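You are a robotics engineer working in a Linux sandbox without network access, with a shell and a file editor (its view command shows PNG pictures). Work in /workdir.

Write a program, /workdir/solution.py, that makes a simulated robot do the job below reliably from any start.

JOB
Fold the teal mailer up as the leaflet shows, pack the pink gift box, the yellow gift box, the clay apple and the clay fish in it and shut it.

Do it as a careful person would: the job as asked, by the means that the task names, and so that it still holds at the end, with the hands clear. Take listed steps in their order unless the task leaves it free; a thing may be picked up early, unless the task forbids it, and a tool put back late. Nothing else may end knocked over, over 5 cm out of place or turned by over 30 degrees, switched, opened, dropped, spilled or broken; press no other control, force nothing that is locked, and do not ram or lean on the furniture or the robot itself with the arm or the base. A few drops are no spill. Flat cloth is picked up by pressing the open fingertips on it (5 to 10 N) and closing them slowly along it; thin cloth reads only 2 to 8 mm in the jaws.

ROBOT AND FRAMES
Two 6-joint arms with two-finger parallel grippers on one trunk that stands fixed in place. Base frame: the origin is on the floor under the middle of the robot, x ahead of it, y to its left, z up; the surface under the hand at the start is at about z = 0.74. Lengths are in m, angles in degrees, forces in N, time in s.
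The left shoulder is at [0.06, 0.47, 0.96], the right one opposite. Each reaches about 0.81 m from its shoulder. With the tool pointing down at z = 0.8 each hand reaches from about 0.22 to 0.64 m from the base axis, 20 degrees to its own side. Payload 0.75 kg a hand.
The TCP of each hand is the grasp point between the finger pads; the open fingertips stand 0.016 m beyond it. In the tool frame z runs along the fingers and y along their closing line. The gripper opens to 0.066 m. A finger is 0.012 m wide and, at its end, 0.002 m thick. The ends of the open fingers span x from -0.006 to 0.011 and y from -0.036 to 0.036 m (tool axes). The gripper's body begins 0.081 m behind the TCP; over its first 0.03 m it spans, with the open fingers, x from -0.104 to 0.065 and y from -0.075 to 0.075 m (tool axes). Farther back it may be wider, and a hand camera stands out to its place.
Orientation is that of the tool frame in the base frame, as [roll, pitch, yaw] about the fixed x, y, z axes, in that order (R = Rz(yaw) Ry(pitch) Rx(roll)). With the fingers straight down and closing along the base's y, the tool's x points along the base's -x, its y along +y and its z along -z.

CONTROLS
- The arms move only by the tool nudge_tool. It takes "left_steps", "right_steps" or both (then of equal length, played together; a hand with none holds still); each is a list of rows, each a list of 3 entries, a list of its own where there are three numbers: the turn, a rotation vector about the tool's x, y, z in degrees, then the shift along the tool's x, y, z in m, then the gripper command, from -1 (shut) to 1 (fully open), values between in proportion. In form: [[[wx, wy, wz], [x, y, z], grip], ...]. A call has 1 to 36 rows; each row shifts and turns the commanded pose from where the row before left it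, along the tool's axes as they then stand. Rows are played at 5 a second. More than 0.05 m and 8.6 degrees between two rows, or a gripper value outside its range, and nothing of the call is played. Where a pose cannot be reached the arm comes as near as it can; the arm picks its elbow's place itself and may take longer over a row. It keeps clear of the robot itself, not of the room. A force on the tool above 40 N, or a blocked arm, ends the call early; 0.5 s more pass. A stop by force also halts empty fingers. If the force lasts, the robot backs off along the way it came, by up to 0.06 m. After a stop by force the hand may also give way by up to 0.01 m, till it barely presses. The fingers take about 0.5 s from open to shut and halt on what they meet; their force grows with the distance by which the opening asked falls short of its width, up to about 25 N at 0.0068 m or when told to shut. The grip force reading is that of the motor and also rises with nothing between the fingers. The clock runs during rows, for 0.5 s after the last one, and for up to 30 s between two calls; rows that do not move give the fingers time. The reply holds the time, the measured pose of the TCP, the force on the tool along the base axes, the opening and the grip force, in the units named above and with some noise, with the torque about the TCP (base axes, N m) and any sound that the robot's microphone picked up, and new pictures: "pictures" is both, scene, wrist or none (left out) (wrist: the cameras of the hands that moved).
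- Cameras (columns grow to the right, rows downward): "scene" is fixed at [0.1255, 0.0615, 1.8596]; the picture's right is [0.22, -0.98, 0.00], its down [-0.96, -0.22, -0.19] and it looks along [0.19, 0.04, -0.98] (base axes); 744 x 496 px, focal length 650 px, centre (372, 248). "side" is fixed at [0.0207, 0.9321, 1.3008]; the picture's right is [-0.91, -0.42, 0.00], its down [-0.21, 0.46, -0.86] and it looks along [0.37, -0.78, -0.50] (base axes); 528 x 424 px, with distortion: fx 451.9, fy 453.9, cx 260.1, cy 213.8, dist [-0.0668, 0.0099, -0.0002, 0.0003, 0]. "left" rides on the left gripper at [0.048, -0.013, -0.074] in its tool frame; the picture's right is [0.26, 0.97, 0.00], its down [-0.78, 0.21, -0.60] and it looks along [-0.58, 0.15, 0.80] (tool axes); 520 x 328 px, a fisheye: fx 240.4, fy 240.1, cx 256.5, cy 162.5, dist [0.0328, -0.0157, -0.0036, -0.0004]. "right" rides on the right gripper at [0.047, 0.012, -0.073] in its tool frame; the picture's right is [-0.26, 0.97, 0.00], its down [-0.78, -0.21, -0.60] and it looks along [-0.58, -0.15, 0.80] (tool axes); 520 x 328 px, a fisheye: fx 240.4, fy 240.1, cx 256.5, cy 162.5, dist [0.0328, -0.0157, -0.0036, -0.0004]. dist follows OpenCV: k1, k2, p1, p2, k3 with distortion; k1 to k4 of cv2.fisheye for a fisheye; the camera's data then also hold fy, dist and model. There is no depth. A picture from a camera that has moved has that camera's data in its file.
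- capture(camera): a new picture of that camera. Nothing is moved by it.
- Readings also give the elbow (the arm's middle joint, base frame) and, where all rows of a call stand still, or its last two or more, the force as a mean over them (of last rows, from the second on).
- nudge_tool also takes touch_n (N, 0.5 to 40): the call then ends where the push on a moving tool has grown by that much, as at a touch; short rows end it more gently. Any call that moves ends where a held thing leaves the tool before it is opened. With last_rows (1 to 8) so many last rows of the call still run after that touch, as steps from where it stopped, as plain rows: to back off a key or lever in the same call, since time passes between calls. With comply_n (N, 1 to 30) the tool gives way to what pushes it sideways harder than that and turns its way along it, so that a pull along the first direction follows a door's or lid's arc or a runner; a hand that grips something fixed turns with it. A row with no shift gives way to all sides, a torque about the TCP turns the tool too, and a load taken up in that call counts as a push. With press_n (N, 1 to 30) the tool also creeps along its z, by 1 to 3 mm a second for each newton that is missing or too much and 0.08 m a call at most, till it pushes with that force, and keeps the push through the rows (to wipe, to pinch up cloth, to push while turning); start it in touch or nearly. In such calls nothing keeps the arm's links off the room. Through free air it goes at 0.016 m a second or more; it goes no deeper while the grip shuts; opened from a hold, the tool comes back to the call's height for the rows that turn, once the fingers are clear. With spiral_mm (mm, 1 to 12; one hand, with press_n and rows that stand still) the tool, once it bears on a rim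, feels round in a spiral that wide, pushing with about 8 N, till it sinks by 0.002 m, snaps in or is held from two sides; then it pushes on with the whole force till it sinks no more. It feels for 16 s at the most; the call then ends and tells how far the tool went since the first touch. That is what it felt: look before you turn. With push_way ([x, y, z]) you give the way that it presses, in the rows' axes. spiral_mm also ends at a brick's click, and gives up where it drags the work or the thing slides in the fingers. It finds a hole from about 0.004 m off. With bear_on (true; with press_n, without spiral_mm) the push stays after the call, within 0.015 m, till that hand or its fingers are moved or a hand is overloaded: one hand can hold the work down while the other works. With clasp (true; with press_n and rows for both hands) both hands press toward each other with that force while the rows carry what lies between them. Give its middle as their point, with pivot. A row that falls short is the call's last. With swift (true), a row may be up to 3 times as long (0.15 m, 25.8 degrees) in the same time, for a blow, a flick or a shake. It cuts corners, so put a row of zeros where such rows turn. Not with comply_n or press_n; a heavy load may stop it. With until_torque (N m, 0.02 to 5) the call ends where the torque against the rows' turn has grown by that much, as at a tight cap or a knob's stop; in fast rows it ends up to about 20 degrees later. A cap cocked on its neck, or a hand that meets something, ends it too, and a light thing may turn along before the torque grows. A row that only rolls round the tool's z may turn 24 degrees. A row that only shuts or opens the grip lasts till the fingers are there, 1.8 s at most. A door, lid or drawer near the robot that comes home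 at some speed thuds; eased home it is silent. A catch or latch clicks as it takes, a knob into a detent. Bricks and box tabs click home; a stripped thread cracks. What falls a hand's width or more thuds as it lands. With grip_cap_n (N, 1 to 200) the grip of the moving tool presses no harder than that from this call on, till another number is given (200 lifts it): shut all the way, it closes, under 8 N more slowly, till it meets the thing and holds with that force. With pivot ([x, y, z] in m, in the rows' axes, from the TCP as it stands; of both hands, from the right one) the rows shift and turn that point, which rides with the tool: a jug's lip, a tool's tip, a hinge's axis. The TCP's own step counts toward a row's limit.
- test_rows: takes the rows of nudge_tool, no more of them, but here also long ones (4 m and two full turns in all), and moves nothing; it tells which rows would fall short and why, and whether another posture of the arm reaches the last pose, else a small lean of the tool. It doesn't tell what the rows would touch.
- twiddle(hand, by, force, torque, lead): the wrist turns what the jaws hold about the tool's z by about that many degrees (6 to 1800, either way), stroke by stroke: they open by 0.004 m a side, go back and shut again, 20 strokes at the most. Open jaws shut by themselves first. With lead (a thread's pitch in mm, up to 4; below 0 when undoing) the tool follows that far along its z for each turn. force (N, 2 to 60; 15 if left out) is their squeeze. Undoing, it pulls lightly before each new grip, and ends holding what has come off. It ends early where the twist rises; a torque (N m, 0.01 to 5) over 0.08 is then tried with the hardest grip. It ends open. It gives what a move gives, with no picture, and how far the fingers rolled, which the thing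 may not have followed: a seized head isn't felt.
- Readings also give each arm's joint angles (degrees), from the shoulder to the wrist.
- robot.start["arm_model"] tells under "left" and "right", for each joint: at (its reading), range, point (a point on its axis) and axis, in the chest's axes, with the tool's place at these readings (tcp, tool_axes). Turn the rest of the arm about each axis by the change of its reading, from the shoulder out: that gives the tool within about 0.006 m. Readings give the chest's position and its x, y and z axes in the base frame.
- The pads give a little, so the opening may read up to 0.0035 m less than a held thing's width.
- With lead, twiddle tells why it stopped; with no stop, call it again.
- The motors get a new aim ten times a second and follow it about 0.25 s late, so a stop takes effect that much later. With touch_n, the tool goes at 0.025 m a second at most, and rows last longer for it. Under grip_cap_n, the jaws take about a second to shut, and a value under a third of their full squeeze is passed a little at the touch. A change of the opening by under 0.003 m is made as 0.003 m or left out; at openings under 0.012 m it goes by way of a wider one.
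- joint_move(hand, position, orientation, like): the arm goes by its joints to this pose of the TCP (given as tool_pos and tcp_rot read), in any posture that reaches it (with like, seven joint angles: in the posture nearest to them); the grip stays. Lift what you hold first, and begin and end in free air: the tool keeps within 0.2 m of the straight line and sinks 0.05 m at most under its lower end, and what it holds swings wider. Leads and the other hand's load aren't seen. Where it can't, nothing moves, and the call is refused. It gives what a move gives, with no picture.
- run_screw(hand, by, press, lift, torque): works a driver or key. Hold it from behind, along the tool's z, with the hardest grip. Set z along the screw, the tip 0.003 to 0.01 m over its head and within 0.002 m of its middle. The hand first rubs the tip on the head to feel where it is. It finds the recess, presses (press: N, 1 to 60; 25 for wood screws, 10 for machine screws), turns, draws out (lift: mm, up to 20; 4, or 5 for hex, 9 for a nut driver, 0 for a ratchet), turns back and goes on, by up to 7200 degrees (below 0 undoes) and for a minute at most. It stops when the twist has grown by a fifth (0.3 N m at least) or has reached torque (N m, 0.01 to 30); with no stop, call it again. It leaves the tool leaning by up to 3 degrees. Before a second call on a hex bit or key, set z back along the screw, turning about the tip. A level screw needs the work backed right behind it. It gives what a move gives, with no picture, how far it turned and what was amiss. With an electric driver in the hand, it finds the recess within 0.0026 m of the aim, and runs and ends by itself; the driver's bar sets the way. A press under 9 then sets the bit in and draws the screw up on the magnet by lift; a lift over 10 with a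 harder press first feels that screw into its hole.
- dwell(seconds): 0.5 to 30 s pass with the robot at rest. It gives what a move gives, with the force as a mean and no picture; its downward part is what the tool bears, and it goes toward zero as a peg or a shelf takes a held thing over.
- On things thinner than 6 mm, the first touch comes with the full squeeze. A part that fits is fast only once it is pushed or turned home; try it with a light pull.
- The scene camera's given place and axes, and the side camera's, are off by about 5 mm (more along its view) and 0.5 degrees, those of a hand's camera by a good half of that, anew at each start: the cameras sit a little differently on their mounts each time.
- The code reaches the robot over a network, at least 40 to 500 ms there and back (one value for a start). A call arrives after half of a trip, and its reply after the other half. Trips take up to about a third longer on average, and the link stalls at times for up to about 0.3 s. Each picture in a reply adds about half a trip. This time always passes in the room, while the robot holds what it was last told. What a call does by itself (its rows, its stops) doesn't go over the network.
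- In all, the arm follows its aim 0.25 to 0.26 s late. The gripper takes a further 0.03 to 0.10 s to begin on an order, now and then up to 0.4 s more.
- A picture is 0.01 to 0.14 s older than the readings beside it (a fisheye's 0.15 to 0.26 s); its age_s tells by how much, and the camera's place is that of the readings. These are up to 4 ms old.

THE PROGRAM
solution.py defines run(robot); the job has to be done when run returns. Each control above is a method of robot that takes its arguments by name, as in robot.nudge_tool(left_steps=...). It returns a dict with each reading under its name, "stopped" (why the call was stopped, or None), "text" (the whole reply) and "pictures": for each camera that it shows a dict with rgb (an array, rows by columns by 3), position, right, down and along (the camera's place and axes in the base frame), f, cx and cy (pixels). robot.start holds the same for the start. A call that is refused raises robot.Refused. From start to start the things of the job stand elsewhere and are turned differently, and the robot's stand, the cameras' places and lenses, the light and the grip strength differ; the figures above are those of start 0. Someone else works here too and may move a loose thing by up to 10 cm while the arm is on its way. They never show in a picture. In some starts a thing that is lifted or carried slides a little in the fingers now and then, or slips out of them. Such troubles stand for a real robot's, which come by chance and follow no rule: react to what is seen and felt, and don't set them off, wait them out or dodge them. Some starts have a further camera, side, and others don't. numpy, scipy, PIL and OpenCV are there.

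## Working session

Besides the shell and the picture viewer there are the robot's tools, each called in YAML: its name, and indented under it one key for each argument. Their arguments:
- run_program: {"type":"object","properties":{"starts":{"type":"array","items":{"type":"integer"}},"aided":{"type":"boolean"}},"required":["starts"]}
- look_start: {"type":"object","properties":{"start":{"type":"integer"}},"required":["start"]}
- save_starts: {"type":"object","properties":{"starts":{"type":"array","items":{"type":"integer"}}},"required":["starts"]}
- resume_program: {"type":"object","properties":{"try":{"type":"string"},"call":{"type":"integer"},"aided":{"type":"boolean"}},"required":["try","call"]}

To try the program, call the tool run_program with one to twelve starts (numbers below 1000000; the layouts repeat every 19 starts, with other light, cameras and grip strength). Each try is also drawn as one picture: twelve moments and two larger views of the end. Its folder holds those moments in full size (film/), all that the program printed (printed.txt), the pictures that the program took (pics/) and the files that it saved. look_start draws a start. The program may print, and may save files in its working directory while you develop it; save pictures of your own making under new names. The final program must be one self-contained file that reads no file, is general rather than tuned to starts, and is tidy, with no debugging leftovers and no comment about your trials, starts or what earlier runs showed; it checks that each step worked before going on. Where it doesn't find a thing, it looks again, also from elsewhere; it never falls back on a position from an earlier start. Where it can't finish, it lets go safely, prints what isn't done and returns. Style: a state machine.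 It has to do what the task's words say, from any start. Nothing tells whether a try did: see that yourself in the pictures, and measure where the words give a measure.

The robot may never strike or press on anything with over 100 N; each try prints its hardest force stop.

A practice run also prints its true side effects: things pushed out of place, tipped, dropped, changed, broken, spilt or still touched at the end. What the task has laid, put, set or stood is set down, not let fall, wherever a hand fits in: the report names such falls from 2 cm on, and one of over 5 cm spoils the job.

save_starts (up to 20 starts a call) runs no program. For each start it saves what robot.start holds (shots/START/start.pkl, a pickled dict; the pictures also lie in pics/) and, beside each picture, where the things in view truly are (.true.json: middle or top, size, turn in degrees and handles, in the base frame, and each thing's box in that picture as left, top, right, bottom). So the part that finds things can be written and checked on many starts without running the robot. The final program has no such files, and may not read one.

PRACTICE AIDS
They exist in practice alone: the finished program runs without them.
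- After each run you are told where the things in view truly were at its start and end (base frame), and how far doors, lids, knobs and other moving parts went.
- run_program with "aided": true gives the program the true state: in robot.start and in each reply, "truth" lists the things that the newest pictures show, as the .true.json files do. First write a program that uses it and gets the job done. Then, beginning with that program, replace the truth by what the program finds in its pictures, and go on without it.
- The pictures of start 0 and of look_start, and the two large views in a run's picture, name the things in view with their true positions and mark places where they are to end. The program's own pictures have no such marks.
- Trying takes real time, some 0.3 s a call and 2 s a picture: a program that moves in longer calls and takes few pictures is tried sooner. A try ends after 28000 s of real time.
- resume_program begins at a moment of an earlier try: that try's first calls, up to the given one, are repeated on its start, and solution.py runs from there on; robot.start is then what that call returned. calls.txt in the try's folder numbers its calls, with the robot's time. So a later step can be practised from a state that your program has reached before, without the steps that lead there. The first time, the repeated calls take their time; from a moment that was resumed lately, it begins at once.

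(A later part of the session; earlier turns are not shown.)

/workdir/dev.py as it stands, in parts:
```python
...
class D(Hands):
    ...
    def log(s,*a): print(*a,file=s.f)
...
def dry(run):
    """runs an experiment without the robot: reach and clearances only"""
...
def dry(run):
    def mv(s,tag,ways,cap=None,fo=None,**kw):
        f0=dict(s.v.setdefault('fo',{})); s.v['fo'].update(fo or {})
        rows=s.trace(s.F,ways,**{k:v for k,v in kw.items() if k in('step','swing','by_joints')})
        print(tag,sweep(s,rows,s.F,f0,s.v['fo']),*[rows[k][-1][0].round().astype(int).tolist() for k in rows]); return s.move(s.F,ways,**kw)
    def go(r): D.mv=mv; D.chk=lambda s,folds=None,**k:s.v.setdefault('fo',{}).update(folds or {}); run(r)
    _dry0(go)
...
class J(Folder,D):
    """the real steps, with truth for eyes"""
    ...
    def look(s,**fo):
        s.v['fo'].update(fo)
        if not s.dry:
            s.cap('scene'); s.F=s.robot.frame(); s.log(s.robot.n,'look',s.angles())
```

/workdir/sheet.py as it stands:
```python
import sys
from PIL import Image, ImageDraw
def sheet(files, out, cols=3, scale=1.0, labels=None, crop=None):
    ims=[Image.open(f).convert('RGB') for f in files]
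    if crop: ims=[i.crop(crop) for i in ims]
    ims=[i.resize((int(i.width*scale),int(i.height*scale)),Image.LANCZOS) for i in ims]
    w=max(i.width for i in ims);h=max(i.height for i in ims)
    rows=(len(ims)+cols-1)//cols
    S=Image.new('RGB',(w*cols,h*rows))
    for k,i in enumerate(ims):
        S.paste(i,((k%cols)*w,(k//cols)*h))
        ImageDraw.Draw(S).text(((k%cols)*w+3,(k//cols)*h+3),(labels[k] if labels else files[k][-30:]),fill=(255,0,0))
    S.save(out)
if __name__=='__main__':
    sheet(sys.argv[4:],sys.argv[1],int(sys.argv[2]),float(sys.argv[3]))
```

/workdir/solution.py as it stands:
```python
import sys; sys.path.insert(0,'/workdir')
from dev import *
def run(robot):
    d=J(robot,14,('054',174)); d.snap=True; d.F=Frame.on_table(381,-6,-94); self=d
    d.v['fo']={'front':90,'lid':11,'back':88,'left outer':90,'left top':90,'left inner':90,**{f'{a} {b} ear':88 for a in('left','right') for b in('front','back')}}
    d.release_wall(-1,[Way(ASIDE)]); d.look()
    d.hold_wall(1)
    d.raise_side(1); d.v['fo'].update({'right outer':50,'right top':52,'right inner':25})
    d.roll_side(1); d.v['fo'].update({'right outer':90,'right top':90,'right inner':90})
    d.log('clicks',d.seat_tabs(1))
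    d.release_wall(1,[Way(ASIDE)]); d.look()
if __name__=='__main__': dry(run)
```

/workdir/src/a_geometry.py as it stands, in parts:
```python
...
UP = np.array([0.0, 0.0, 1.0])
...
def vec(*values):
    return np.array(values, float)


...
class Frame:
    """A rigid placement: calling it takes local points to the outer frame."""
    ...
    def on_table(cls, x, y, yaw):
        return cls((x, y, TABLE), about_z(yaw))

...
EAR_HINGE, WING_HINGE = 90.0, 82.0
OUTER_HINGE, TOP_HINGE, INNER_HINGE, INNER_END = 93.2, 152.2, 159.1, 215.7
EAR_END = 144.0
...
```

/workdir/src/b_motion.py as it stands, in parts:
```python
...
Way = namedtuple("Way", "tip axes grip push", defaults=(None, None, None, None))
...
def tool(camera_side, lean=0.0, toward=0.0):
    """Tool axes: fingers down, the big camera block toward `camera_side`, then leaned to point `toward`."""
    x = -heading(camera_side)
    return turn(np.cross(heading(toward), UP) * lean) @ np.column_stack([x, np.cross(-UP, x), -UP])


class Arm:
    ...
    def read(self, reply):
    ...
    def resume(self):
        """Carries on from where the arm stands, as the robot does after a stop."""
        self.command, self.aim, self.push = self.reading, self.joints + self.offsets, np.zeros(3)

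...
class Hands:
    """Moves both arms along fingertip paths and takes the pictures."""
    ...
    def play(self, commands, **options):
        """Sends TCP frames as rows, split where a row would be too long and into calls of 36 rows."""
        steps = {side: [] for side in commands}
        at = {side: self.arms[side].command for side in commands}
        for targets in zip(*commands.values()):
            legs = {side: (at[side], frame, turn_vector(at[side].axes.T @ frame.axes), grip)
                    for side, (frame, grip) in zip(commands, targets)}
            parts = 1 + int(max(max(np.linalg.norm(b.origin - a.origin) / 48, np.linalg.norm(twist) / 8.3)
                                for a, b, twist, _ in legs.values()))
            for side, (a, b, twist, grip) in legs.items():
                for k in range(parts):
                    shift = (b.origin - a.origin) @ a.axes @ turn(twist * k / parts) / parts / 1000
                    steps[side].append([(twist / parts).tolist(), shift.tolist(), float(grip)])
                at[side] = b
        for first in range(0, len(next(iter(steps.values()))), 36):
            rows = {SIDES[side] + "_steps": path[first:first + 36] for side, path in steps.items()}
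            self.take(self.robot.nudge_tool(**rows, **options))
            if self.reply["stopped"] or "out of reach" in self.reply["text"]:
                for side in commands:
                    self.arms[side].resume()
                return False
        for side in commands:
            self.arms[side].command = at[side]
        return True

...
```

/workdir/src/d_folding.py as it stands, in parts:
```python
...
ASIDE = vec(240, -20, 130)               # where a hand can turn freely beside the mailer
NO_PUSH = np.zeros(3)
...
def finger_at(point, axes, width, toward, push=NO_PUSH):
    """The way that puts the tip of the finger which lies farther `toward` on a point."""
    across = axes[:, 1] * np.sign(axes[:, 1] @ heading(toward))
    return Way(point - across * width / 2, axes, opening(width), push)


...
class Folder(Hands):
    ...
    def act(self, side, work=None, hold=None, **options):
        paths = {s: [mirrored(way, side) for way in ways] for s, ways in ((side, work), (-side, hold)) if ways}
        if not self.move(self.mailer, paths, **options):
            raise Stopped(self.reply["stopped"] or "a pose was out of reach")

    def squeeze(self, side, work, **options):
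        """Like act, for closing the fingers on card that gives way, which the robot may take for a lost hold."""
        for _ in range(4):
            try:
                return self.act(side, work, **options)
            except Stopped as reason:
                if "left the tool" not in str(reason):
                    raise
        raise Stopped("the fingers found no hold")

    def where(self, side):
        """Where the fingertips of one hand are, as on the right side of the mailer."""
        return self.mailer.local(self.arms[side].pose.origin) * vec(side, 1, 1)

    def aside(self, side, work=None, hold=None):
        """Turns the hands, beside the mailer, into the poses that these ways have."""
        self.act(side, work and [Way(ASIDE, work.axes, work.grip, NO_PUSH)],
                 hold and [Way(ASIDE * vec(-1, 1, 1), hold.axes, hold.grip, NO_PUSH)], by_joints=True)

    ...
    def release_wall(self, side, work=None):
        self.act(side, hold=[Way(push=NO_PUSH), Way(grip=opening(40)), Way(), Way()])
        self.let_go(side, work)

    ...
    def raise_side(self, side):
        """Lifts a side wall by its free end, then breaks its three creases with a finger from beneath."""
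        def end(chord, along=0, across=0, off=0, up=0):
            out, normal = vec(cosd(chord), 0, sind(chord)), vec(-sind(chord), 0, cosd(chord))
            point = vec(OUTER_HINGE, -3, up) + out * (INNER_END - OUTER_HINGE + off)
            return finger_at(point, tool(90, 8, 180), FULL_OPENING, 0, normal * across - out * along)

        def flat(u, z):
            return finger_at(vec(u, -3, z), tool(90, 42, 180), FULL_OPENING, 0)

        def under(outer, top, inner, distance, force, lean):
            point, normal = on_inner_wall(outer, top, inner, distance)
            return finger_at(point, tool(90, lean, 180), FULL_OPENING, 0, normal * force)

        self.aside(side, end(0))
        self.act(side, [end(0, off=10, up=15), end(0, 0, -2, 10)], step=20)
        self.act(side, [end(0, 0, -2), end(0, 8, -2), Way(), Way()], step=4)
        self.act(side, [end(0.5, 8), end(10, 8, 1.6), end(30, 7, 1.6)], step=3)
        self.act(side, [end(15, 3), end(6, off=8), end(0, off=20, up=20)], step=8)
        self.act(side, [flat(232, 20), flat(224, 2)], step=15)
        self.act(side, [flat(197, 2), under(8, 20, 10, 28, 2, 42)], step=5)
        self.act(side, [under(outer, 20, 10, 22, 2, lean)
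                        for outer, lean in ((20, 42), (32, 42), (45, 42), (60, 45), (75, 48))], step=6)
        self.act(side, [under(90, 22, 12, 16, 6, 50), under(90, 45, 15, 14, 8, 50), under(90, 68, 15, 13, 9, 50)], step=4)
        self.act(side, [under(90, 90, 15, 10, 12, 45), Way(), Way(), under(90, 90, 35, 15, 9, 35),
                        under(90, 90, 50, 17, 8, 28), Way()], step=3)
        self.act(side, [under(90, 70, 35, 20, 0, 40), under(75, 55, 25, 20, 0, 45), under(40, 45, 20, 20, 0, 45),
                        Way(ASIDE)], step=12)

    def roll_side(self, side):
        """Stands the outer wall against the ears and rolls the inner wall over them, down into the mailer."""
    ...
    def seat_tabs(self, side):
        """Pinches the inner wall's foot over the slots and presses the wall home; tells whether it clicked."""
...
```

resume_program:
  try: "054_start14"
  call: 174
  aided: true

```text
start 14: the program ran to its end; ended at 575 s after 64 calls; force stops 0; side effects: none; picture: runs/055_start14/film.png
truly, at the start (base frame, m): teal mailer middle [0.339, 0.064, 0.741], turned -83.0 degrees; pink gift box middle [0.525, -0.199, 0.749], turned 72.0 degrees; teal mailer inside top [0.343, 0.064, 0.743], turned -83.0 degrees; yellow gift box middle [0.371, -0.387, 0.749], turned -4.0 degrees; clay apple middle [0.308, 0.327, 0.749], turned -77.0 degrees; clay fish middle [0.536, 0.374, 0.75], turned 1.0 degrees; teal mailer left back ear middle [0.413, 0.189, 0.741], turned to 0.0 degrees (shut 90.0, open 0.0); teal mailer left inner wall middle [0.318, 0.251, 0.741], turned to 0.0 degrees (shut 90.0, open 0.0); teal mailer left wall top middle [0.321, 0.219, 0.741], turned to 0.0 degrees (shut 90.0, open 0.0); teal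 mailer left outer wall middle [0.325, 0.186, 0.741], turned to -0.0 degrees (shut 90.0, open 0.0); teal mailer left lid wing middle [0.503, 0.187, 0.741], turned to 0.0 degrees (shut 90.0, open 0.0); teal mailer right front ear middle [0.266, -0.062, 0.741], turned to -0.0 degrees (shut 90.0, open 0.0); teal mailer right outer wall middle [0.353, -0.059, 0.741], turned to -0.0 degrees (shut 90.0, open 0.0); teal mailer right wall top middle [0.357, -0.091, 0.741], turned to 0.0 degrees (shut 90.0, open 0.0); teal mailer back wall middle [0.427, 0.074, 0.741], turned to -0.0 degrees (shut 90.0, open 0.0); teal mailer right inner wall middle [0.36, -0.123, 0.741], turned to 0.0 degrees (shut 90.0, open 0.0)
truly, at the end (base frame, m): teal mailer middle [0.381, -0.003, 0.741], turned -94.0 degrees; pink gift box middle [0.525, -0.199, 0.749], turned 72.0 degrees; teal mailer inside top [0.385, -0.003, 0.743], turned -94.0 degrees; yellow gift box middle [0.371, -0.387, 0.749], turned -4.0 degrees; clay apple middle [0.308, 0.327, 0.749], turned -77.0 degrees; clay fish middle [0.536, 0.374, 0.75], turned 1.0 degrees; teal mailer right lid wing middle [0.426, -0.11, 0.859], turned to 4.6 degrees (shut 90.0, open 0.0); teal mailer left lid wing middle [0.442, 0.097, 0.859], turned to 1.4 degrees (shut 90.0, open 0.0); teal mailer right inner wall middle [0.368, -0.191, 0.742], turned to -0.0 degrees (shut 90.0, open 0.0); teal mailer left wall top middle [0.387, 0.087, 0.801], turned to 90.0 degrees (shut 90.0, open 0.0); teal mailer right wall top middle [0.37, -0.158, 0.742], turned to 0.1 degrees (shut 90.0, open 0.0); teal mailer right front ear middle [0.339, -0.1, 0.769], turned to 67.8 degrees (shut 90.0, open 0.0); teal mailer left outer wall middle [0.387, 0.09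, 0.771], turned to 89.5 degrees (shut 90.0, open 0.0); teal mailer left front ear middle [0.355, 0.089, 0.769], turned to 89.5 degrees (shut 90.0, open 0.0); teal mailer right outer wall middle [0.372, -0.126, 0.742], turned to 0.3 degrees (shut 90.0, open 0.0); teal mailer left inner wall middle [0.387, 0.083, 0.772], turned to 89.3 degrees (shut 90.0, open 0.0)
truly, parts that move: teal mailer left back ear turns from 90 (shut) to 0 (open) degrees: 0 at the start, 0 to 89.5 on the way, 89.5 at the end; teal mailer left inner wall turns from 90 (shut) to 0 (open) degrees: 0 at the start, 0 to 104.5 on the way, 89.3 at the end; teal mailer left wall top turns from 90 (shut) to 0 (open) degrees: 0 at the start, 0 to 90.4 on the way, 90 at the end; teal mailer left outer wall turns from 90 (shut) to 0 (open) degrees: -0 at the start, -0 to 89.8 on the way, 89.5 at the end; teal mailer left lid wing turns from 90 (shut) to 0 (open) degrees: 0 at the start, 0 to 1.5 on the way, 1.4 at the end; teal mailer right front ear turns from 90 (shut) to 0 (open) degrees: -0 at the start, -0 to 84.7 on the way, 67.8 at the end; teal mailer right outer wall turns from 90 (shut) to 0 (open) degrees: -0 at the start, -0 to 0.3 on the way, 0.3 at the end; teal mailer right wall top turns from 90 (shut) to 0 (open) degrees: 0 at the start, 0 to 0.1 on the way, 0.1 at the end
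```

```bash
cd /workdir && ./lg "" 220
```

```text
/workdir/runs/055_start14
175 release_w:115 R[31,-58,26] e[-8,7,17] F[0,0,-5] w40  
176 let_go:103 L[-238,-17,135] e[2,3,5] F[1,3,0] w0 R[232,-19,148] e[-8,1,18] F[-1,1,1] w40  
177 look M[382, -4, 741] y-94 t0 lbe=90 li=89 lo=90 lt=90 lw=1 rfe=85 rw=5
179 aside:87 L[-239,-21,129] e[1,-1,-1] F[0,-2,-2] w60  
180 hold_wall:109 L[-47,-66,101] e[-1,-1,1] F[-6,-6,-1] w60  
181 hold_wall:110 L[-45,-61,10] e[1,-2,1] F[-1,-2,1] w60  
182 hold_wall:111 L[-45,-60,10] e[1,-1,1] F[-1,-1,0] w2  
183 hold_wall:112 L[-45,-59,10] e[1,0,1] F[-2,-3,19] w2  
184 aside:87 R[235,-19,145] e[-5,1,15] F[-1,3,-1] w64  
185 raise_sid:225 R[182,0,20] e[-11,3,16] F[2,-3,-2] w64 | M[381,-3,742] y-94 t0 F=90 lbe=90 li=89 lo=90 lt=90 rbe=89 rfe=85  
187 raise_sid:226 R[158,-7,24] e[-25,-4,19] F[-1,0,-3] w64 | M[381,-3,742] y-94 t0 F=90 lbe=90 li=89 lo=90 lt=90 rbe=89 rfe=85  
189 raise_sid:227 R[149,-6,88] e[-18,-3,22] F[2,-2,0] w64 | M[381,-3,742] y-94 t0 F=90 lbe=90 lfe=90 li=89 lo=90 lt=90 rbe=89 rfe=85 rw=5  
191 raise_sid:228 R[190,4,44] e[-13,7,19] F[-3,4,-2] w64 | M[381,-3,742] y-94 t0 F=90 lbe=90 li=89 lo=90 lt=90 rbe=89 rfe=85  
193 raise_sid:229 R[188,2,42] e[-11,5,18] F[0,0,-3] w64 | M[381,-3,742] y-94 t0 F=90 lbe=90 lfe=90 li=89 lo=90 lt=90 rbe=89  
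195 raise_sid:230 R[145,3,75] e[-12,6,24] F[-1,1,0] w64 | M[381,-3,742] y-94 t0 F=90 lfe=90 li=89 lo=90 lt=90 rbe=89 rw=5  
197 raise_sid:231 R[74,-1,137] e[-8,2,25] F[0,1,-1] w64 | M[381,-3,742] y-94 t0 F=90 lbe=90 lfe=90 li=89 lo=90 lt=90 L=11 rbe=89 rw=5  
199 raise_sid:233 R[49,-3,105] e[-4,0,13] F[1,-2,-2] w64 | M[381,-3,742] y-94 t0 F=90 lbe=90 lfe=90 li=89 lo=90 lt=90 L=11 rbe=89 rfe=85 rw=5  
201 raise_sid:234 R[51,9,78] e[7,12,13] F[4,-2,-1] w64 | M[381,-3,742] y-94 t0 K=88 F=90 lbe=90 li=89 lo=90 lt=90 L=8 rbe=89 rfe=85 rw=5  
203 raise_sid:236 R[234,-19,148] e[-6,1,18] F[0,-2,0] w64 | M[381,-3,742] y-94 t0 K=88 F=90 lbe=90 lfe=90 li=89 lo=90 lt=90 lw=1 L=8 rfe=85  
205 aside:87 R[235,-19,148] e[-5,1,18] F[2,-3,-1] w46  
206 roll_side:247 R[150,4,73] e[-9,5,20] F[-1,0,-1] w46 | M[381,-3,742] y-94 t0 F=90 li=89 lo=90 lt=90 rbe=89 rfe=85 rw=5  
208 roll_side:248 R[83,5,81] e[-4,6,19] F[-1,2,-1] w40 | M[381,-3,742] y-94 t0 F=90 lbe=90 li=89 lo=90 lt=90 L=8 rbe=89 rfe=85 rw=5  
210 roll_side:250 R[88,9,56] e[3,11,17] F[6,-2,-1] w30 | M[381,-3,742] y-94 t0 F=90 lbe=90 li=89 lo=90 lt=90 rbe=89 rfe=85 rw=5  
212 roll_side:251 R[69,5,33] e[-11,8,23] F[1,0,-1] w34 | M[381,-3,742] y-94 t0 K=88 F=90 li=89 lo=90 lt=90 rbe=85 rfe=84 rw=5  
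214 seat_tabs:257 R[70,5,34] e[-13,8,24] F[-5,3,-3] w26 | M[381,-3,742] y-94 t0 K=88 F=90 li=89 lo=90 lt=90 rbe=85 rfe=84 rw=5  
216 seat_tabs:257 R[72,5,36] e[-13,8,25] F[-3,1,-2] w20 | M[381,-3,742] y-94 t0 K=88 F=90 li=89 lo=90 lt=90 rbe=85 rfe=84 rw=5  
218 seat_tabs:257 R[77,5,36] e[-13,8,24] F[-6,3,-1] w0 | M[381,-3,742] y-94 t0 K=88 F=90 li=89 lo=90 lt=90 rbe=85 rfe=84 rw=5  
220 seat_tabs:258 R[78,5,36] e[-12,8,24] F[-6,2,-2] w0 | M[381,-3,742] y-94 t0 K=88 F=90 li=89 lo=90 lt=90 rbe=85 rfe=84 rw=5  
222 seat_tabs:260 R[81,1,14] e[3,4,5] F[-3,3,0] w0 | M[381,-3,742] y-94 t0 K=88 F=90 lbe=90 li=89 lo=90 lt=90 rbe=83 rfe=59  
224 seat_tabs:261 R[69,4,32] e[-8,7,22] F[-1,0,-2] w30 | M[381,-3,742] y-94 t0 K=88 F=90 li=89 lo=90 lt=90 rbe=78 rfe=68 rw=5  
226 seat_tabs:262 R[73,3,101] e[-5,6,23] F[1,0,-1] w30 | M[381,-3,742] y-94 t0 F=90 lbe=90 li=89 lo=90 lt=90 L=8 rbe=78 rfe=68 rw=5  
228 seat_tabs:263 R[71,4,100] e[-5,7,24] F[2,-1,-1] w0 | M[381,-3,742] y-94 t0 F=90 lbe=90 li=89 lo=90 lt=90 L=8 rbe=78 rfe=68 rw=5  
230 seat_tabs:264 R[70,3,85] e[-6,6,21] F[-1,1,-1] w0 | M[381,-3,742] y-94 t0 F=90 lbe=90 li=89 lo=90 lt=90 L=8 rbe=78 rfe=68 rw=5  
232 seat_tabs:265 R[80,-3,65] e[4,0,1] F[-3,1,4] w0 | M[381,-3,742] y-94 t0 F=90 lbe=90 li=89 lo=90 lt=90 L=8 rbe=78 rfe=68 rw=5  
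234 seat_tabs:266 R[70,2,106] e[-8,5,21] F[-7,3,-1] w0 | M[381,-3,742] y-94 t0 F=90 lbe=90 li=89 lo=90 lt=90 L=8 rbe=78 rfe=68 rw=5  
clicks 0
236 release_w:115 L[-46,-60,8] e[0,-1,-1] F[-1,-3,0] w40  
237 let_go:103 R[234,-16,147] e[-6,4,17] F[-1,2,0] w0 L[-238,-17,133] e[2,3,3] F[0,2,0] w40  
238 look M[381, -3, 741] y-94 t0 li=89 lo=90 lt=90 lw=1 rbe=78 rfe=68 rw=5
```

```bash
cd /workdir
python3 - <<'E'
p='/workdir/src/b_motion.py'; s=open(p).read()
s=s.replace('''                for side in commands:
                    self.arms[side].resume()
                return False''','''                for side, arm in self.arms.items():
                    arm.command = arm.reading
                    if side in commands:
                        arm.resume()
                return False''')
open(p,'w').write(s)
p='/workdir/src/d_folding.py'; s=open(p).read()
s=s.replace('''                if "left the tool" not in str(reason):
                    raise
''','''                if "left the tool" not in str(reason):
                    raise
                self.act(side, hold=[Way()])
''')
open(p,'w').write(s)
s=open('/workdir/solution.py').read()
s=s.replace("    d.release_wall(-1,","    d.arms[1].command=Frame(*d.hist[149]['arms'][1]['reading'])\n    d.release_wall(-1,")
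open('/workdir/solution.py','w').write(s)
E
./dr | grep -E "Error|Trouble"
```

```text
(no output)
```

resume_program:
  try: "054_start14"
  call: 174
  aided: true

```text
start 14: the program ran to its end; ended at 575 s after 64 calls; force stops 0; side effects: none; picture: runs/056_start14/film.png
truly, at the start (base frame, m): teal mailer middle [0.339, 0.064, 0.741], turned -83.0 degrees; pink gift box middle [0.525, -0.199, 0.749], turned 72.0 degrees; teal mailer inside top [0.343, 0.064, 0.743], turned -83.0 degrees; yellow gift box middle [0.371, -0.387, 0.749], turned -4.0 degrees; clay apple middle [0.308, 0.327, 0.749], turned -77.0 degrees; clay fish middle [0.536, 0.374, 0.75], turned 1.0 degrees; teal mailer left back ear middle [0.413, 0.189, 0.741], turned to 0.0 degrees (shut 90.0, open 0.0); teal mailer left inner wall middle [0.318, 0.251, 0.741], turned to 0.0 degrees (shut 90.0, open 0.0); teal mailer left wall top middle [0.321, 0.219, 0.741], turned to 0.0 degrees (shut 90.0, open 0.0); teal mailer left outer wall middle [0.325, 0.186, 0.741], turned to -0.0 degrees (shut 90.0, open 0.0); teal mailer left lid wing middle [0.503, 0.187, 0.741], turned to 0.0 degrees (shut 90.0, open 0.0); teal mailer right front ear middle [0.266, -0.062, 0.741], turned to -0.0 degrees (shut 90.0, open 0.0); teal mailer right outer wall middle [0.353, -0.059, 0.741], turned to -0.0 degrees (shut 90.0, open 0.0); teal mailer right wall top middle [0.357, -0.091, 0.741], turned to 0.0 degrees (shut 90.0, open 0.0); teal mailer back wall middle [0.427, 0.074, 0.741], turned to -0.0 degrees (shut 90.0, open 0.0); teal mailer right inner wall middle [0.36, -0.123, 0.741], turned to 0.0 degrees (shut 90.0, open 0.0)
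truly, at the end (base frame, m): teal mailer middle [0.385, 0.003, 0.741], turned -91.0 degrees; pink gift box middle [0.525, -0.199, 0.749], turned 72.0 degrees; teal mailer inside top [0.389, 0.003, 0.743], turned -91.0 degrees; yellow gift box middle [0.371, -0.387, 0.749], turned -4.0 degrees; clay apple middle [0.308, 0.327, 0.749], turned -77.0 degrees; clay fish middle [0.536, 0.374, 0.75], turned 1.0 degrees; teal mailer left lid wing middle [0.438, 0.106, 0.858], turned to 1.4 degrees (shut 90.0, open 0.0); teal mailer right inner wall middle [0.382, -0.185, 0.742], turned to -0.1 degrees (shut 90.0, open 0.0); teal mailer right lid wing middle [0.434, -0.101, 0.858], turned to 4.6 degrees (shut 90.0, open 0.0); teal mailer left wall top middle [0.387, 0.093, 0.801], turned to 89.9 degrees (shut 90.0, open 0.0); teal mailer right wall top middle [0.383, -0.153, 0.742], turned to 0.7 degrees (shut 90.0, open 0.0); teal mailer left outer wall middle [0.387, 0.097, 0.771], turned to 89.5 degrees (shut 90.0, open 0.0); teal mailer right front ear middle [0.351, -0.091, 0.769], turned to 79.9 degrees (shut 90.0, open 0.0); teal mailer left front ear middle [0.354, 0.094, 0.769], turned to 89.5 degrees (shut 90.0, open 0.0); teal mailer left inner wall middle [0.387, 0.089, 0.772], turned to 89.4 degrees (shut 90.0, open 0.0); teal mailer right outer wall middle [0.383, -0.12, 0.742], turned to 0.1 degrees (shut 90.0, open 0.0)
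truly, parts that move: teal mailer left back ear turns from 90 (shut) to 0 (open) degrees: 0 at the start, 0 to 89.5 on the way, 89.5 at the end; teal mailer left inner wall turns from 90 (shut) to 0 (open) degrees: 0 at the start, 0 to 89.4 on the way, 89.4 at the end; teal mailer left wall top turns from 90 (shut) to 0 (open) degrees: 0 at the start, 0 to 90 on the way, 89.9 at the end; teal mailer left outer wall turns from 90 (shut) to 0 (open) degrees: -0 at the start, -0 to 89.5 on the way, 89.5 at the end; teal mailer left lid wing turns from 90 (shut) to 0 (open) degrees: 0 at the start, 0 to 1.4 on the way, 1.4 at the end; teal mailer right front ear turns from 90 (shut) to 0 (open) degrees: -0 at the start, -0 to 87.4 on the way, 79.9 at the end; teal mailer right outer wall turns from 90 (shut) to 0 (open) degrees: -0 at the start, -0 to 0.8 on the way, 0.1 at the end; teal mailer right wall top turns from 90 (shut) to 0 (open) degrees: 0 at the start, -0.1 to 0.7 on the way, 0.7 at the end
```

```bash
cd /workdir && ./lg "" 220 | sed -E 's/ (lbe|lfe|li|lo|lt)=[0-9]+//g'
```

```text
/workdir/runs/056_start14
175 release_w:116 R[39,-63,11] e[-1,1,2] F[0,0,1] w40  
176 let_go:104 L[-238,-17,135] e[2,3,5] F[2,3,-1] w0 R[237,-22,131] e[-3,-2,1] F[1,-2,-1] w40  
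177 look M[381, -5, 741] y-94 t0 lw=1 rbe=89 rfe=85 rw=5
179 aside:88 L[-240,-20,129] e[0,0,-1] F[1,3,-2] w60  
180 hold_wall:110 L[-48,-66,100] e[-2,-1,0] F[-6,-5,-2] w60  
181 hold_wall:111 L[-46,-60,9] e[0,-1,0] F[-1,-2,-1] w60  
182 hold_wall:112 L[-45,-59,10] e[1,0,1] F[0,-1,0] w2  
183 hold_wall:113 L[-45,-58,10] e[1,1,1] F[4,4,22] w2  
184 aside:88 R[240,-20,129] e[0,0,-1] F[-3,3,-1] w64  
185 raise_sid:226 R[193,-5,4] e[0,-2,0] F[4,-5,1] w64 | M[381,-5,742] y-94 t0 K=88 F=90 rbe=89 rfe=85 rw=5  
187 raise_sid:227 R[184,-1,4] e[0,2,0] F[8,2,1] w66 | M[382,-3,742] y-93 t0 K=88 F=90 rbe=89 rfe=85 rw=5  
189 raise_sid:228 R[156,-11,67] e[-10,-8,1] F[1,-2,-1] w64 | M[382,-3,742] y-93 t0 F=90 rfe=85 ro=1 rw=5  
191 raise_sid:229 R[200,-2,25] e[-3,1,1] F[-2,2,-1] w64 | M[382,-3,742] y-93 t0 F=90 rbe=89 rfe=85 ro=1  
193 raise_sid:230 R[198,-3,23] e[-1,0,-1] F[0,1,-3] w64 | M[382,-3,742] y-93 t0 F=90 rfe=85 ro=1  
195 raise_sid:231 R[152,-4,54] e[-5,-1,3] F[-1,1,-2] w64 | M[386,4,742] y-90 t0 F=90 rbe=89 rfe=85  
197 raise_sid:232 R[81,-8,111] e[-2,-5,-1] F[1,-2,-2] w64 | M[386,4,742] y-90 t0 F=90 L=11 rbe=89 rfe=85 rw=5  
199 raise_sid:234 R[56,-10,79] e[3,-7,-13] F[-1,1,-2] w64 | M[386,4,742] y-90 t0 F=90 L=11 rbe=89 rfe=85 rw=5  
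201 raise_sid:235 R[55,2,58] e[11,5,-6] F[0,0,2] w66 | M[386,4,742] y-90 t0 F=91 L=11 rbe=89 rfe=79 rw=5  
203 raise_sid:237 R[239,-20,132] e[-1,0,2] F[-1,0,-1] w66 | M[386,4,742] y-90 t0 K=88 F=91 lw=1 L=11 rfe=79  
205 aside:88 R[238,-19,133] e[-2,1,3] F[1,1,0] w45  
206 roll_side:248 R[158,-2,53] e[-1,-1,0] F[-1,2,-1] w45 | M[386,4,742] y-90 t0 F=91 rbe=89 rfe=79  
208 roll_side:249 R[93,-3,56] e[5,-2,-5] F[3,-2,0] w39 | M[386,4,742] y-90 t0 F=91 rbe=89 rfe=79 rw=5  
210 roll_side:251 R[96,0,32] e[12,2,-7] F[5,-2,0] w30 | M[386,4,742] y-90 t0 F=91 rbe=89 rfe=79 rw=5  
212 roll_side:252 R[80,-2,9] e[0,1,-1] F[-1,0,-2] w37 | M[386,4,742] y-90 t0 F=91 rbe=89 rfe=79  
214 seat_tabs:258 R[82,-2,9] e[-1,1,-1] F[-8,3,-2] w26 | M[386,4,742] y-90 t0 F=91 rbe=89 rfe=82  
216 seat_tabs:258 R[84,-3,12] e[-1,0,1] F[-1,0,-2] w20 | M[386,4,742] y-90 t0 F=91 rbe=89 rfe=83  
218 seat_tabs:258 R[86,-4,11] e[-4,-1,-1] F[-9,3,-1] w2 | M[386,3,742] y-91 t0 F=91 rbe=89 rfe=87  
220 seat_tabs:259 R[87,-4,11] e[-3,-1,-1] F[-4,2,1] w2 | M[386,3,742] y-91 t0 F=91 rbe=89 rfe=87  
222 seat_tabs:261 R[88,-4,10] e[1,-1,1] F[1,-1,18] w2 | M[386,3,741] y-91 t0 F=91 rbe=89 rfe=86  
224 seat_tabs:262 R[92,-3,7] e[5,0,-3] F[3,-2,-2] w30 | M[385,3,742] y-91 t0 F=90 rbe=89 rfe=85  
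226 seat_tabs:263 R[90,-4,76] e[2,-1,-2] F[3,-1,-3] w30 | M[385,3,742] y-91 t0 F=90 rbe=89 rfe=85 rw=5  
228 seat_tabs:264 R[88,-3,75] e[3,0,-1] F[6,-3,-1] w0 | M[385,3,742] y-91 t0 F=90 rbe=89 rfe=85 rw=5  
230 seat_tabs:265 R[88,-4,61] e[2,-1,-3] F[-4,2,-1] w0 | M[385,3,742] y-91 t0 F=90 rbe=89 rfe=85 rw=5  
232 seat_tabs:266 R[98,-6,45] e[12,-3,-19] F[-2,2,7] w0 | M[385,3,742] y-91 t0 F=90 rbe=89 rfe=79 rw=5  
234 seat_tabs:267 R[88,-4,82] e[0,-1,-3] F[-2,0,-2] w0 | M[385,3,742] y-91 t0 F=90 rbe=89 rfe=80 rw=5  
clicks 0
236 release_w:116 L[-48,-59,8] e[-2,0,-1] F[-2,-1,-2] w40  
237 let_go:104 R[238,-19,131] e[-2,1,1] F[0,2,-1] w0 L[-239,-18,132] e[1,2,2] F[0,0,-1] w40  
238 look M[385, 3, 741] y-91 t0 lw=1 rfe=80 rw=5
```

```bash
cd /workdir && head -12 runs/047*/log.txt | cut -c1-200; ls runs/056*/pics | grep right.png | head -8; python3 sheet.py view/p.png 3 1 $(ls runs/056*/pics/*right.png | sed -n 2,7p)
```

```text
115 run:17 L[-100,61,130] e[0,0,-1] F[0,-1,-2] w66 | M[378,-3,742] y-93 t0 K=77 F=90 lbe=88 L=11 rbe=90 rfe=85  
117 run:18 L[-107,0,124] e[1,3,2] F[2,3,-1] w66 | M[378,-3,743] y-93 t2 K=92 F=92 lbe=88 lfe=86 lw=4 L=16 rbe=90 rfe=85  
119 run:19 L[-239,-18,133] e[1,2,3] F[0,3,-2] w66 | M[378,-3,741] y-93 t0 K=82 F=90 lfe=86 L=12 rbe=90 rfe=85  
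121 aside:61 L[-239,-18,132] e[1,2,2] F[2,3,0] w66  
122 run:21 L[-194,-3,6] e[-1,0,1] F[-1,-3,5] w66 | M[378,-3,741] y-93 t0 F=90 lbe=88 lfe=86 lt=1 rbe=89 rfe=85  
124 run:22 L[-182,-5,6] e[1,-2,1] F[-8,-1,2] w66 | M[378,-3,742] y-93 t0 F=90 lbe=88 lfe=86 lt=1 rbe=89 rfe=85  
126 run:23 L[-162,-4,66] e[5,-1,0] F[-6,-2,-1] w66 | M[378,-4,742] y-94 t0 F=90 lbe=88 lfe=86 li=13 lo=18 lt=14 lw=2 rbe=89 rfe=85  
128 run:24 L[-200,-1,26] e[3,2,1] F[1,0,-1] w66 | M[379,-4,742] y-94 t0 F=90 lbe=88 lfe=85 li=1 lo=4 lt=4 rbe=89 rfe=85  
130 run:26 L[-198,-1,25] e[2,2,1] F[-1,0,-2] w66  
131 run:27 L[-156,-2,51] e[1,1,1] F[-3,0,-1] w66  
132 run:28 L[-82,-4,111] e[1,-1,-1] F[-3,-1,0] w66  
133 run:29 L[-55,-2,90] e[-2,1,-2] F[-3,-3,7] w64 | M[379,-4,741] y-94 t0 F=90 lbe=90 lfe=90 li=16 lo=90 lt=75 lw=2 L=12 rfe=85  
228_right.png
230_right.png
232_right.png
234_right.png
236_right.png
238_right.png
241_right.png
243_right.png
```

View /workdir/view/p.png

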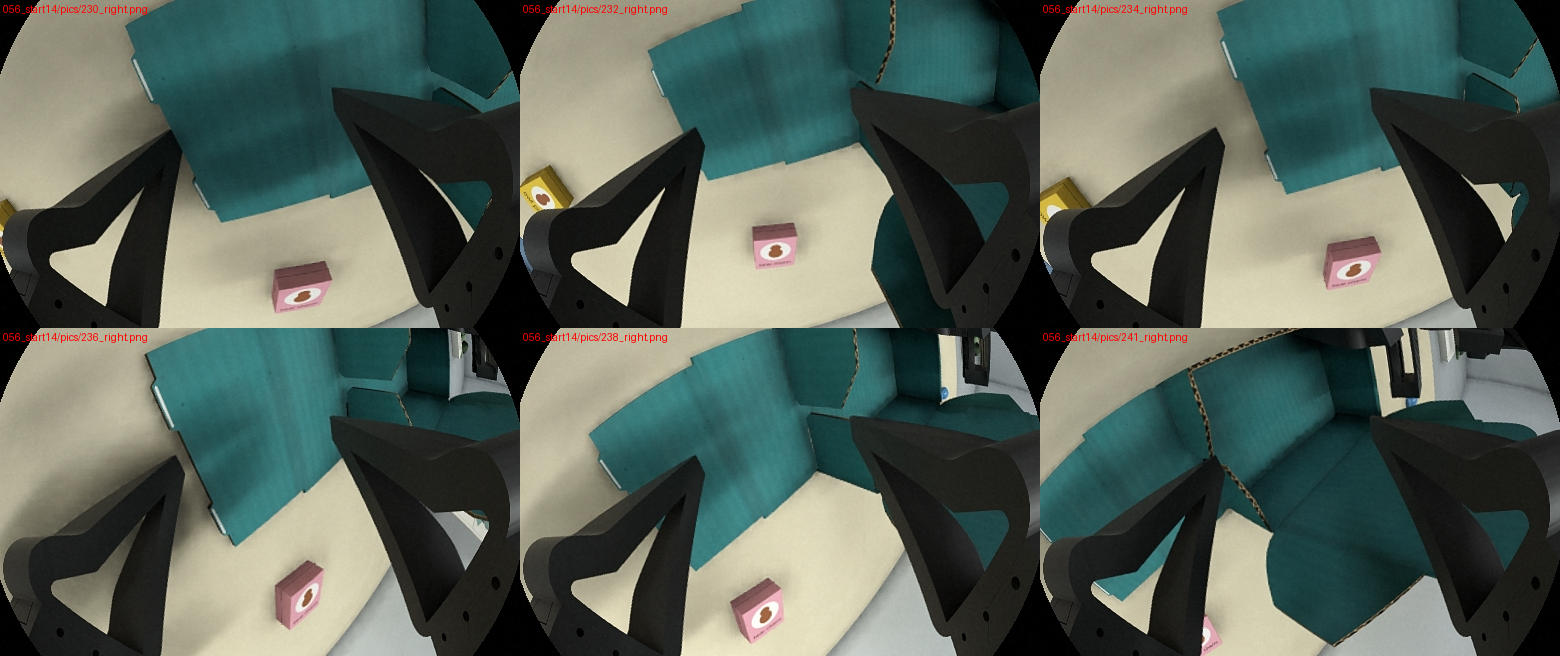

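```bash
cd /workdir
python3 - <<'E'
p='/workdir/src/d_folding.py'; s=open(p).read()
s=s.replace('''    def aside(self, side''','''    def feel_table(self, side, way):
        """Sets the working hand down; returns how much higher the table is than reckoned."""
        self.act(side, [way._replace(tip=way.tip + 9 * UP, push=NO_PUSH)], step=20)
        self.act(side, [way._replace(push=-7 * UP), Way()], step=2.5)
        return self.where(side)[2] - way.tip[2]

    def aside(self, side''')
s=s.replace('''            point = vec(OUTER_HINGE, -3, up) + out * (INNER_END - OUTER_HINGE + off)''','''            point = vec(OUTER_HINGE, -28, table + up) + out * (TAB_END - OUTER_HINGE + off)''')
s=s.replace('''            return finger_at(vec(u, -3, z), tool(90, 42, 180), FULL_OPENING, 0)''','''            return finger_at(vec(u, -3, z), tool(90, 42, 180), FULL_OPENING, 0)''')
s=s.replace('''        self.aside(side, end(0))
        self.act(side, [end(0, off=10, up=15), end(0, 0, -2, 10)], step=20)
        self.act(side, [end(0, 0, -2), end(0, 8, -2), Way(), Way()], step=4)
        self.act(side, [end(0.5, 8), end(10, 8, 1.6), end(30, 7, 1.6)], step=3)
        self.act(side, [end(15, 3), end(6, off=8), end(0, off=20, up=20)], step=8)
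''','''        table = 0
        self.aside(side, end(0))
        table = self.feel_table(side, end(0, off=9))
        self.act(side, [end(0, 0, -4), end(0, 10, -4), Way(), Way()], [Way(), Way(push=vec(4, 0, -22))], step=4)
        self.act(side, [end(0.5, 10), end(10, 9, 1.6), end(30, 7, 1.6)], step=3)
        self.act(side, [end(15, 3), end(6, off=8), end(0, off=20, up=20)], [Way(push=-22 * UP)], step=8)
''')
open(p,'w').write(s)
p='/workdir/src/a_geometry.py'; s=open(p).read()
s=s.replace("OUTER_HINGE, TOP_HINGE, INNER_HINGE, INNER_END = 93.2, 152.2, 159.1, 215.7","OUTER_HINGE, TOP_HINGE, INNER_HINGE, INNER_END, TAB_END = 93.2, 152.2, 159.1, 215.7, 218.8")
open(p,'w').write(s)
E
cat > solution.py <<'E'
import sys; sys.path.insert(0,'/workdir')
from dev import *
def run(robot):
    d=J(robot,14,('056',183)); d.snap=True; d.F=Frame.on_table(381,-5,-94); self=d
    d.raise_side(1); d.v['fo'].update({'right outer':50,'right top':52,'right inner':25})
    d.roll_side(1); d.v['fo'].update({'right outer':90,'right top':90,'right inner':90})
    d.log('clicks',d.seat_tabs(1))
    d.release_wall(1,[Way(ASIDE)]); d.look()
if __name__=='__main__': dry(run)
E
./dr | grep -E "Error|Trouble"
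```

```text
(no output)
```

resume_program:
  try: "056_start14"
  call: 183
  aided: true

```text
start 14: the program crashed; ended at 541 s after 32 calls; force stops 1, the hardest at 43 N; side effects: mailer front is still touched; mailer right inner is still touched; picture: runs/057_start14/film.png
truly, at the start (base frame, m): teal mailer middle [0.339, 0.064, 0.741], turned -83.0 degrees; pink gift box middle [0.525, -0.199, 0.749], turned 72.0 degrees; teal mailer inside top [0.343, 0.064, 0.743], turned -83.0 degrees; yellow gift box middle [0.371, -0.387, 0.749], turned -4.0 degrees; clay apple middle [0.308, 0.327, 0.749], turned -77.0 degrees; clay fish middle [0.536, 0.374, 0.75], turned 1.0 degrees; teal mailer left back ear middle [0.413, 0.189, 0.741], turned to 0.0 degrees (shut 90.0, open 0.0); teal mailer left inner wall middle [0.318, 0.251, 0.741], turned to 0.0 degrees (shut 90.0, open 0.0); teal mailer left wall top middle [0.321, 0.219, 0.741], turned to 0.0 degrees (shut 90.0, open 0.0); teal mailer left outer wall middle [0.325, 0.186, 0.741], turned to -0.0 degrees (shut 90.0, open 0.0); teal mailer left lid wing middle [0.503, 0.187, 0.741], turned to 0.0 degrees (shut 90.0, open 0.0); teal mailer right front ear middle [0.266, -0.062, 0.741], turned to -0.0 degrees (shut 90.0, open 0.0); teal mailer right outer wall middle [0.353, -0.059, 0.741], turned to -0.0 degrees (shut 90.0, open 0.0); teal mailer right wall top middle [0.357, -0.091, 0.741], turned to 0.0 degrees (shut 90.0, open 0.0); teal mailer back wall middle [0.427, 0.074, 0.741], turned to -0.0 degrees (shut 90.0, open 0.0); teal mailer right inner wall middle [0.36, -0.123, 0.741], turned to 0.0 degrees (shut 90.0, open 0.0)
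truly, at the end (base frame, m): teal mailer middle [0.391, 0.008, 0.741], turned -88.0 degrees; pink gift box middle [0.525, -0.199, 0.749], turned 72.0 degrees; teal mailer inside top [0.395, 0.009, 0.743], turned -88.0 degrees; yellow gift box middle [0.371, -0.387, 0.749], turned -4.0 degrees; clay apple middle [0.308, 0.327, 0.749], turned -77.0 degrees; clay fish middle [0.536, 0.374, 0.75], turned 1.0 degrees; teal mailer right wall top middle [0.394, -0.085, 0.804], turned to -13.2 degrees (shut 90.0, open 0.0); teal mailer right outer wall middle [0.394, -0.085, 0.771], turned to 90.4 degrees (shut 90.0, open 0.0); teal mailer right front ear middle [0.362, -0.083, 0.769], turned to 90.0 degrees (shut 90.0, open 0.0); teal mailer right inner wall middle [0.395, -0.096, 0.834], turned to -6.9 degrees (shut 90.0, open 0.0); teal mailer front wall middle [0.332, 0.006, 0.771], turned to 90.8 degrees (shut 90.0, open 0.0); teal mailer right back ear middle [0.428, -0.08, 0.771], turned to 90.1 degrees (shut 90.0, open 0.0); teal mailer left inner wall middle [0.388, 0.095, 0.772], turned to 89.3 degrees (shut 90.0, open 0.0); teal mailer left outer wall middle [0.387, 0.102, 0.771], turned to 89.5 degrees (shut 90.0, open 0.0); teal mailer left wall top middle [0.387, 0.099, 0.801], turned to 90.0 degrees (shut 90.0, open 0.0); teal mailer right lid wing middle [0.451, -0.093, 0.859], turned to 6.3 degrees (shut 90.0, open 0.0)
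truly, parts that move: teal mailer left back ear turns from 90 (shut) to 0 (open) degrees: 0 at the start, 0 to 89.5 on the way, 89.5 at the end; teal mailer left inner wall turns from 90 (shut) to 0 (open) degrees: 0 at the start, 0 to 89.3 on the way, 89.3 at the end; teal mailer left wall top turns from 90 (shut) to 0 (open) degrees: 0 at the start, 0 to 90 on the way, 90 at the end; teal mailer left outer wall turns from 90 (shut) to 0 (open) degrees: -0 at the start, -0 to 89.5 on the way, 89.5 at the end; teal mailer left lid wing turns from 90 (shut) to 0 (open) degrees: 0 at the start, 0 to 1.4 on the way, 1.4 at the end; teal mailer right front ear turns from 90 (shut) to 0 (open) degrees: -0 at the start, -0 to 92.5 on the way, 90 at the end; teal mailer right outer wall turns from 90 (shut) to 0 (open) degrees: -0 at the start, -0 to 90.5 on the way, 90.4 at the end; teal mailer right wall top turns from 90 (shut) to 0 (open) degrees: 0 at the start, -34.4 to 14.1 on the way, -13.2 at the end
Traceback (most recent call last):
  File "solution.py", line 6, in run
    d.roll_side(1); d.v['fo'].update({'right outer':90,'right top':90,'right inner':90})
    ~~~~~~~~~~~^^^
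  File "/workdir/src/d_folding.py", line 259, in roll_side
    self.act(side, [astride(81, 36, 34), astride(80, 10, 36), Way()], step=4)
    ~~~~~~~~^^^^^^^^^^^^^^^^^^^^^^^^^^^^^^^^^^^^^^^^^^^^^^^^^^^^^^^^^^^^^^^^^
  File "/workdir/dev.py", line 191, in act
    if not s.mv(tag,paths,cap=cap,fo=fo,**kw): raise Stopped(tag+str(s.reply['stopped']))
                                               ^^^^^^^^^^^^^^^^^^^^^^^^^^^^^^^^^^^^^^^^^^
dev.Stopped: roll_side:259stopped in row 9 (right hand): the force on the tool passed its limit at 43 N (the readings are from after the stop); the commanded pose is now the measured one
```

```bash
cd /workdir && ./lg "" 220 | sed -E 's/ (lbe|lfe|li|lo|lt)=[0-9]+//g'
```

```text
/workdir/runs/057_start14
184 aside:94 R[240,-21,129] e[0,-1,-1] F[-2,2,-1] w64  
185 feel_tabl:88 R[195,-28,14] e[0,0,0] F[2,-3,-1] w64 | M[381,-5,742] y-94 t0 K=88 F=90 rbe=89 rfe=85 rw=5  
187 feel_tabl:89 R[195,-28,4] e[-1,0,0] F[2,0,3] w64 | M[381,-5,742] y-94 t0 K=88 F=90 rbe=89 rfe=85 rw=5  
189 raise_sid:234 R[187,-29,4] e[1,-1,0] F[12,-1,4] w66 L[-46,-59,9] e[0,0,0] F[-3,0,19] w2 | M[381,-4,742] y-94 t0 K=88 F=90 rbe=89 rfe=85 rw=5  
191 raise_sid:235 R[158,-35,69] e[-12,-7,2] F[1,-1,-2] w64 | M[381,-3,742] y-94 t0 F=90 rbe=89 rfe=85 rt=3 rw=5  
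193 raise_sid:236 R[202,-27,26] e[-4,1,2] F[0,0,-1] w64 L[-47,-59,9] e[-1,0,0] F[-3,-2,18] w2 | M[381,-3,742] y-94 t0 K=88 F=90 rbe=89 rfe=85 rt=3  
195 raise_sid:237 R[197,-5,24] e[-3,-2,0] F[1,0,-3] w64 | M[381,-3,742] y-94 t0 F=90 rfe=85 rt=3  
197 raise_sid:238 R[154,-3,53] e[-3,0,3] F[2,-1,-1] w65 | M[381,-3,742] y-93 t0 F=90 rbe=89 rfe=85 ri=10 ro=14 rt=14  
199 raise_sid:239 R[92,6,107] e[10,9,-5] F[7,3,-3] w65 | M[385,1,742] y-91 t0 F=90 rbe=89 ri=-10 ro=78 rt=-8 rw=5  
201 raise_sid:241 R[66,9,84] e[13,12,-8] F[9,-1,5] w64 | M[389,5,741] y-88 t0 F=90 rbe=90 rfe=90 ri=-15 ro=89 rt=-34 rw=6  
203 raise_sid:242 R[62,5,52] e[18,8,-13] F[2,2,-1] w65 | M[389,5,742] y-88 t0 F=90 rbe=90 rfe=89 ri=-8 ro=84 rt=-21  
205 raise_sid:244 R[238,-19,132] e[-2,1,2] F[0,2,0] w64 | M[386,4,742] y-90 t0 K=88 F=91 L=10 rfe=87 ri=-4 rt=-12  
207 aside:94 R[237,-20,134] e[-3,0,4] F[-1,1,0] w46  
208 roll_side:255 R[158,-3,53] e[-1,-2,0] F[2,-1,-2] w46 | M[386,4,742] y-90 t0 F=91 rbe=89 rfe=87 ri=-4 ro=46 rt=-12  
210 roll_side:256 R[90,-2,57] e[2,-1,-4] F[-2,2,-2] w41 | M[386,4,742] y-90 t0 F=91 rbe=89 rfe=89 ri=-2 ro=75 rt=-8 rw=4  
212 roll_side:258 R[98,6,40] e[13,8,1] F[10,-5,12] w32 | M[387,5,742] y-90 t0 F=91 rbe=89 rfe=89 ri=-3 ro=80 rt=-15 rw=23  
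214 roll_side:259 R[76,14,45] e[0,0,0] F[1,-1,5] w44 | M[391,8,741] y-88 t0 F=91 rbe=90 rfe=90 ri=-7 ro=90 rt=-13 rw=6 ['stopped in row 9 (right hand): the force on the tool passed its limit at 43 N (th
    ~~~~~~~~^^^^^^^^^^^^^^^^^^^^^^^^^^^^^^^^^^^^^^^^^^^^^^^^^^^^^^^^^^^^^^^^^
  File "/workdir/dev.py", line 191, in act
    if not s.mv(tag,paths,cap=cap,fo=fo,**kw): raise Stopped(tag+str(s.reply['stopped']))
                                               ^^^^^^^^^^^^^^^^^^^^^^^^^^^^^^^^^^^^^^^^^^
dev.Stopped: roll_side:259stopped in row 9 (right hand): the force on the tool passed its limit at 43 N (the readings are from after the stop); the commanded pose is now the measured one
```

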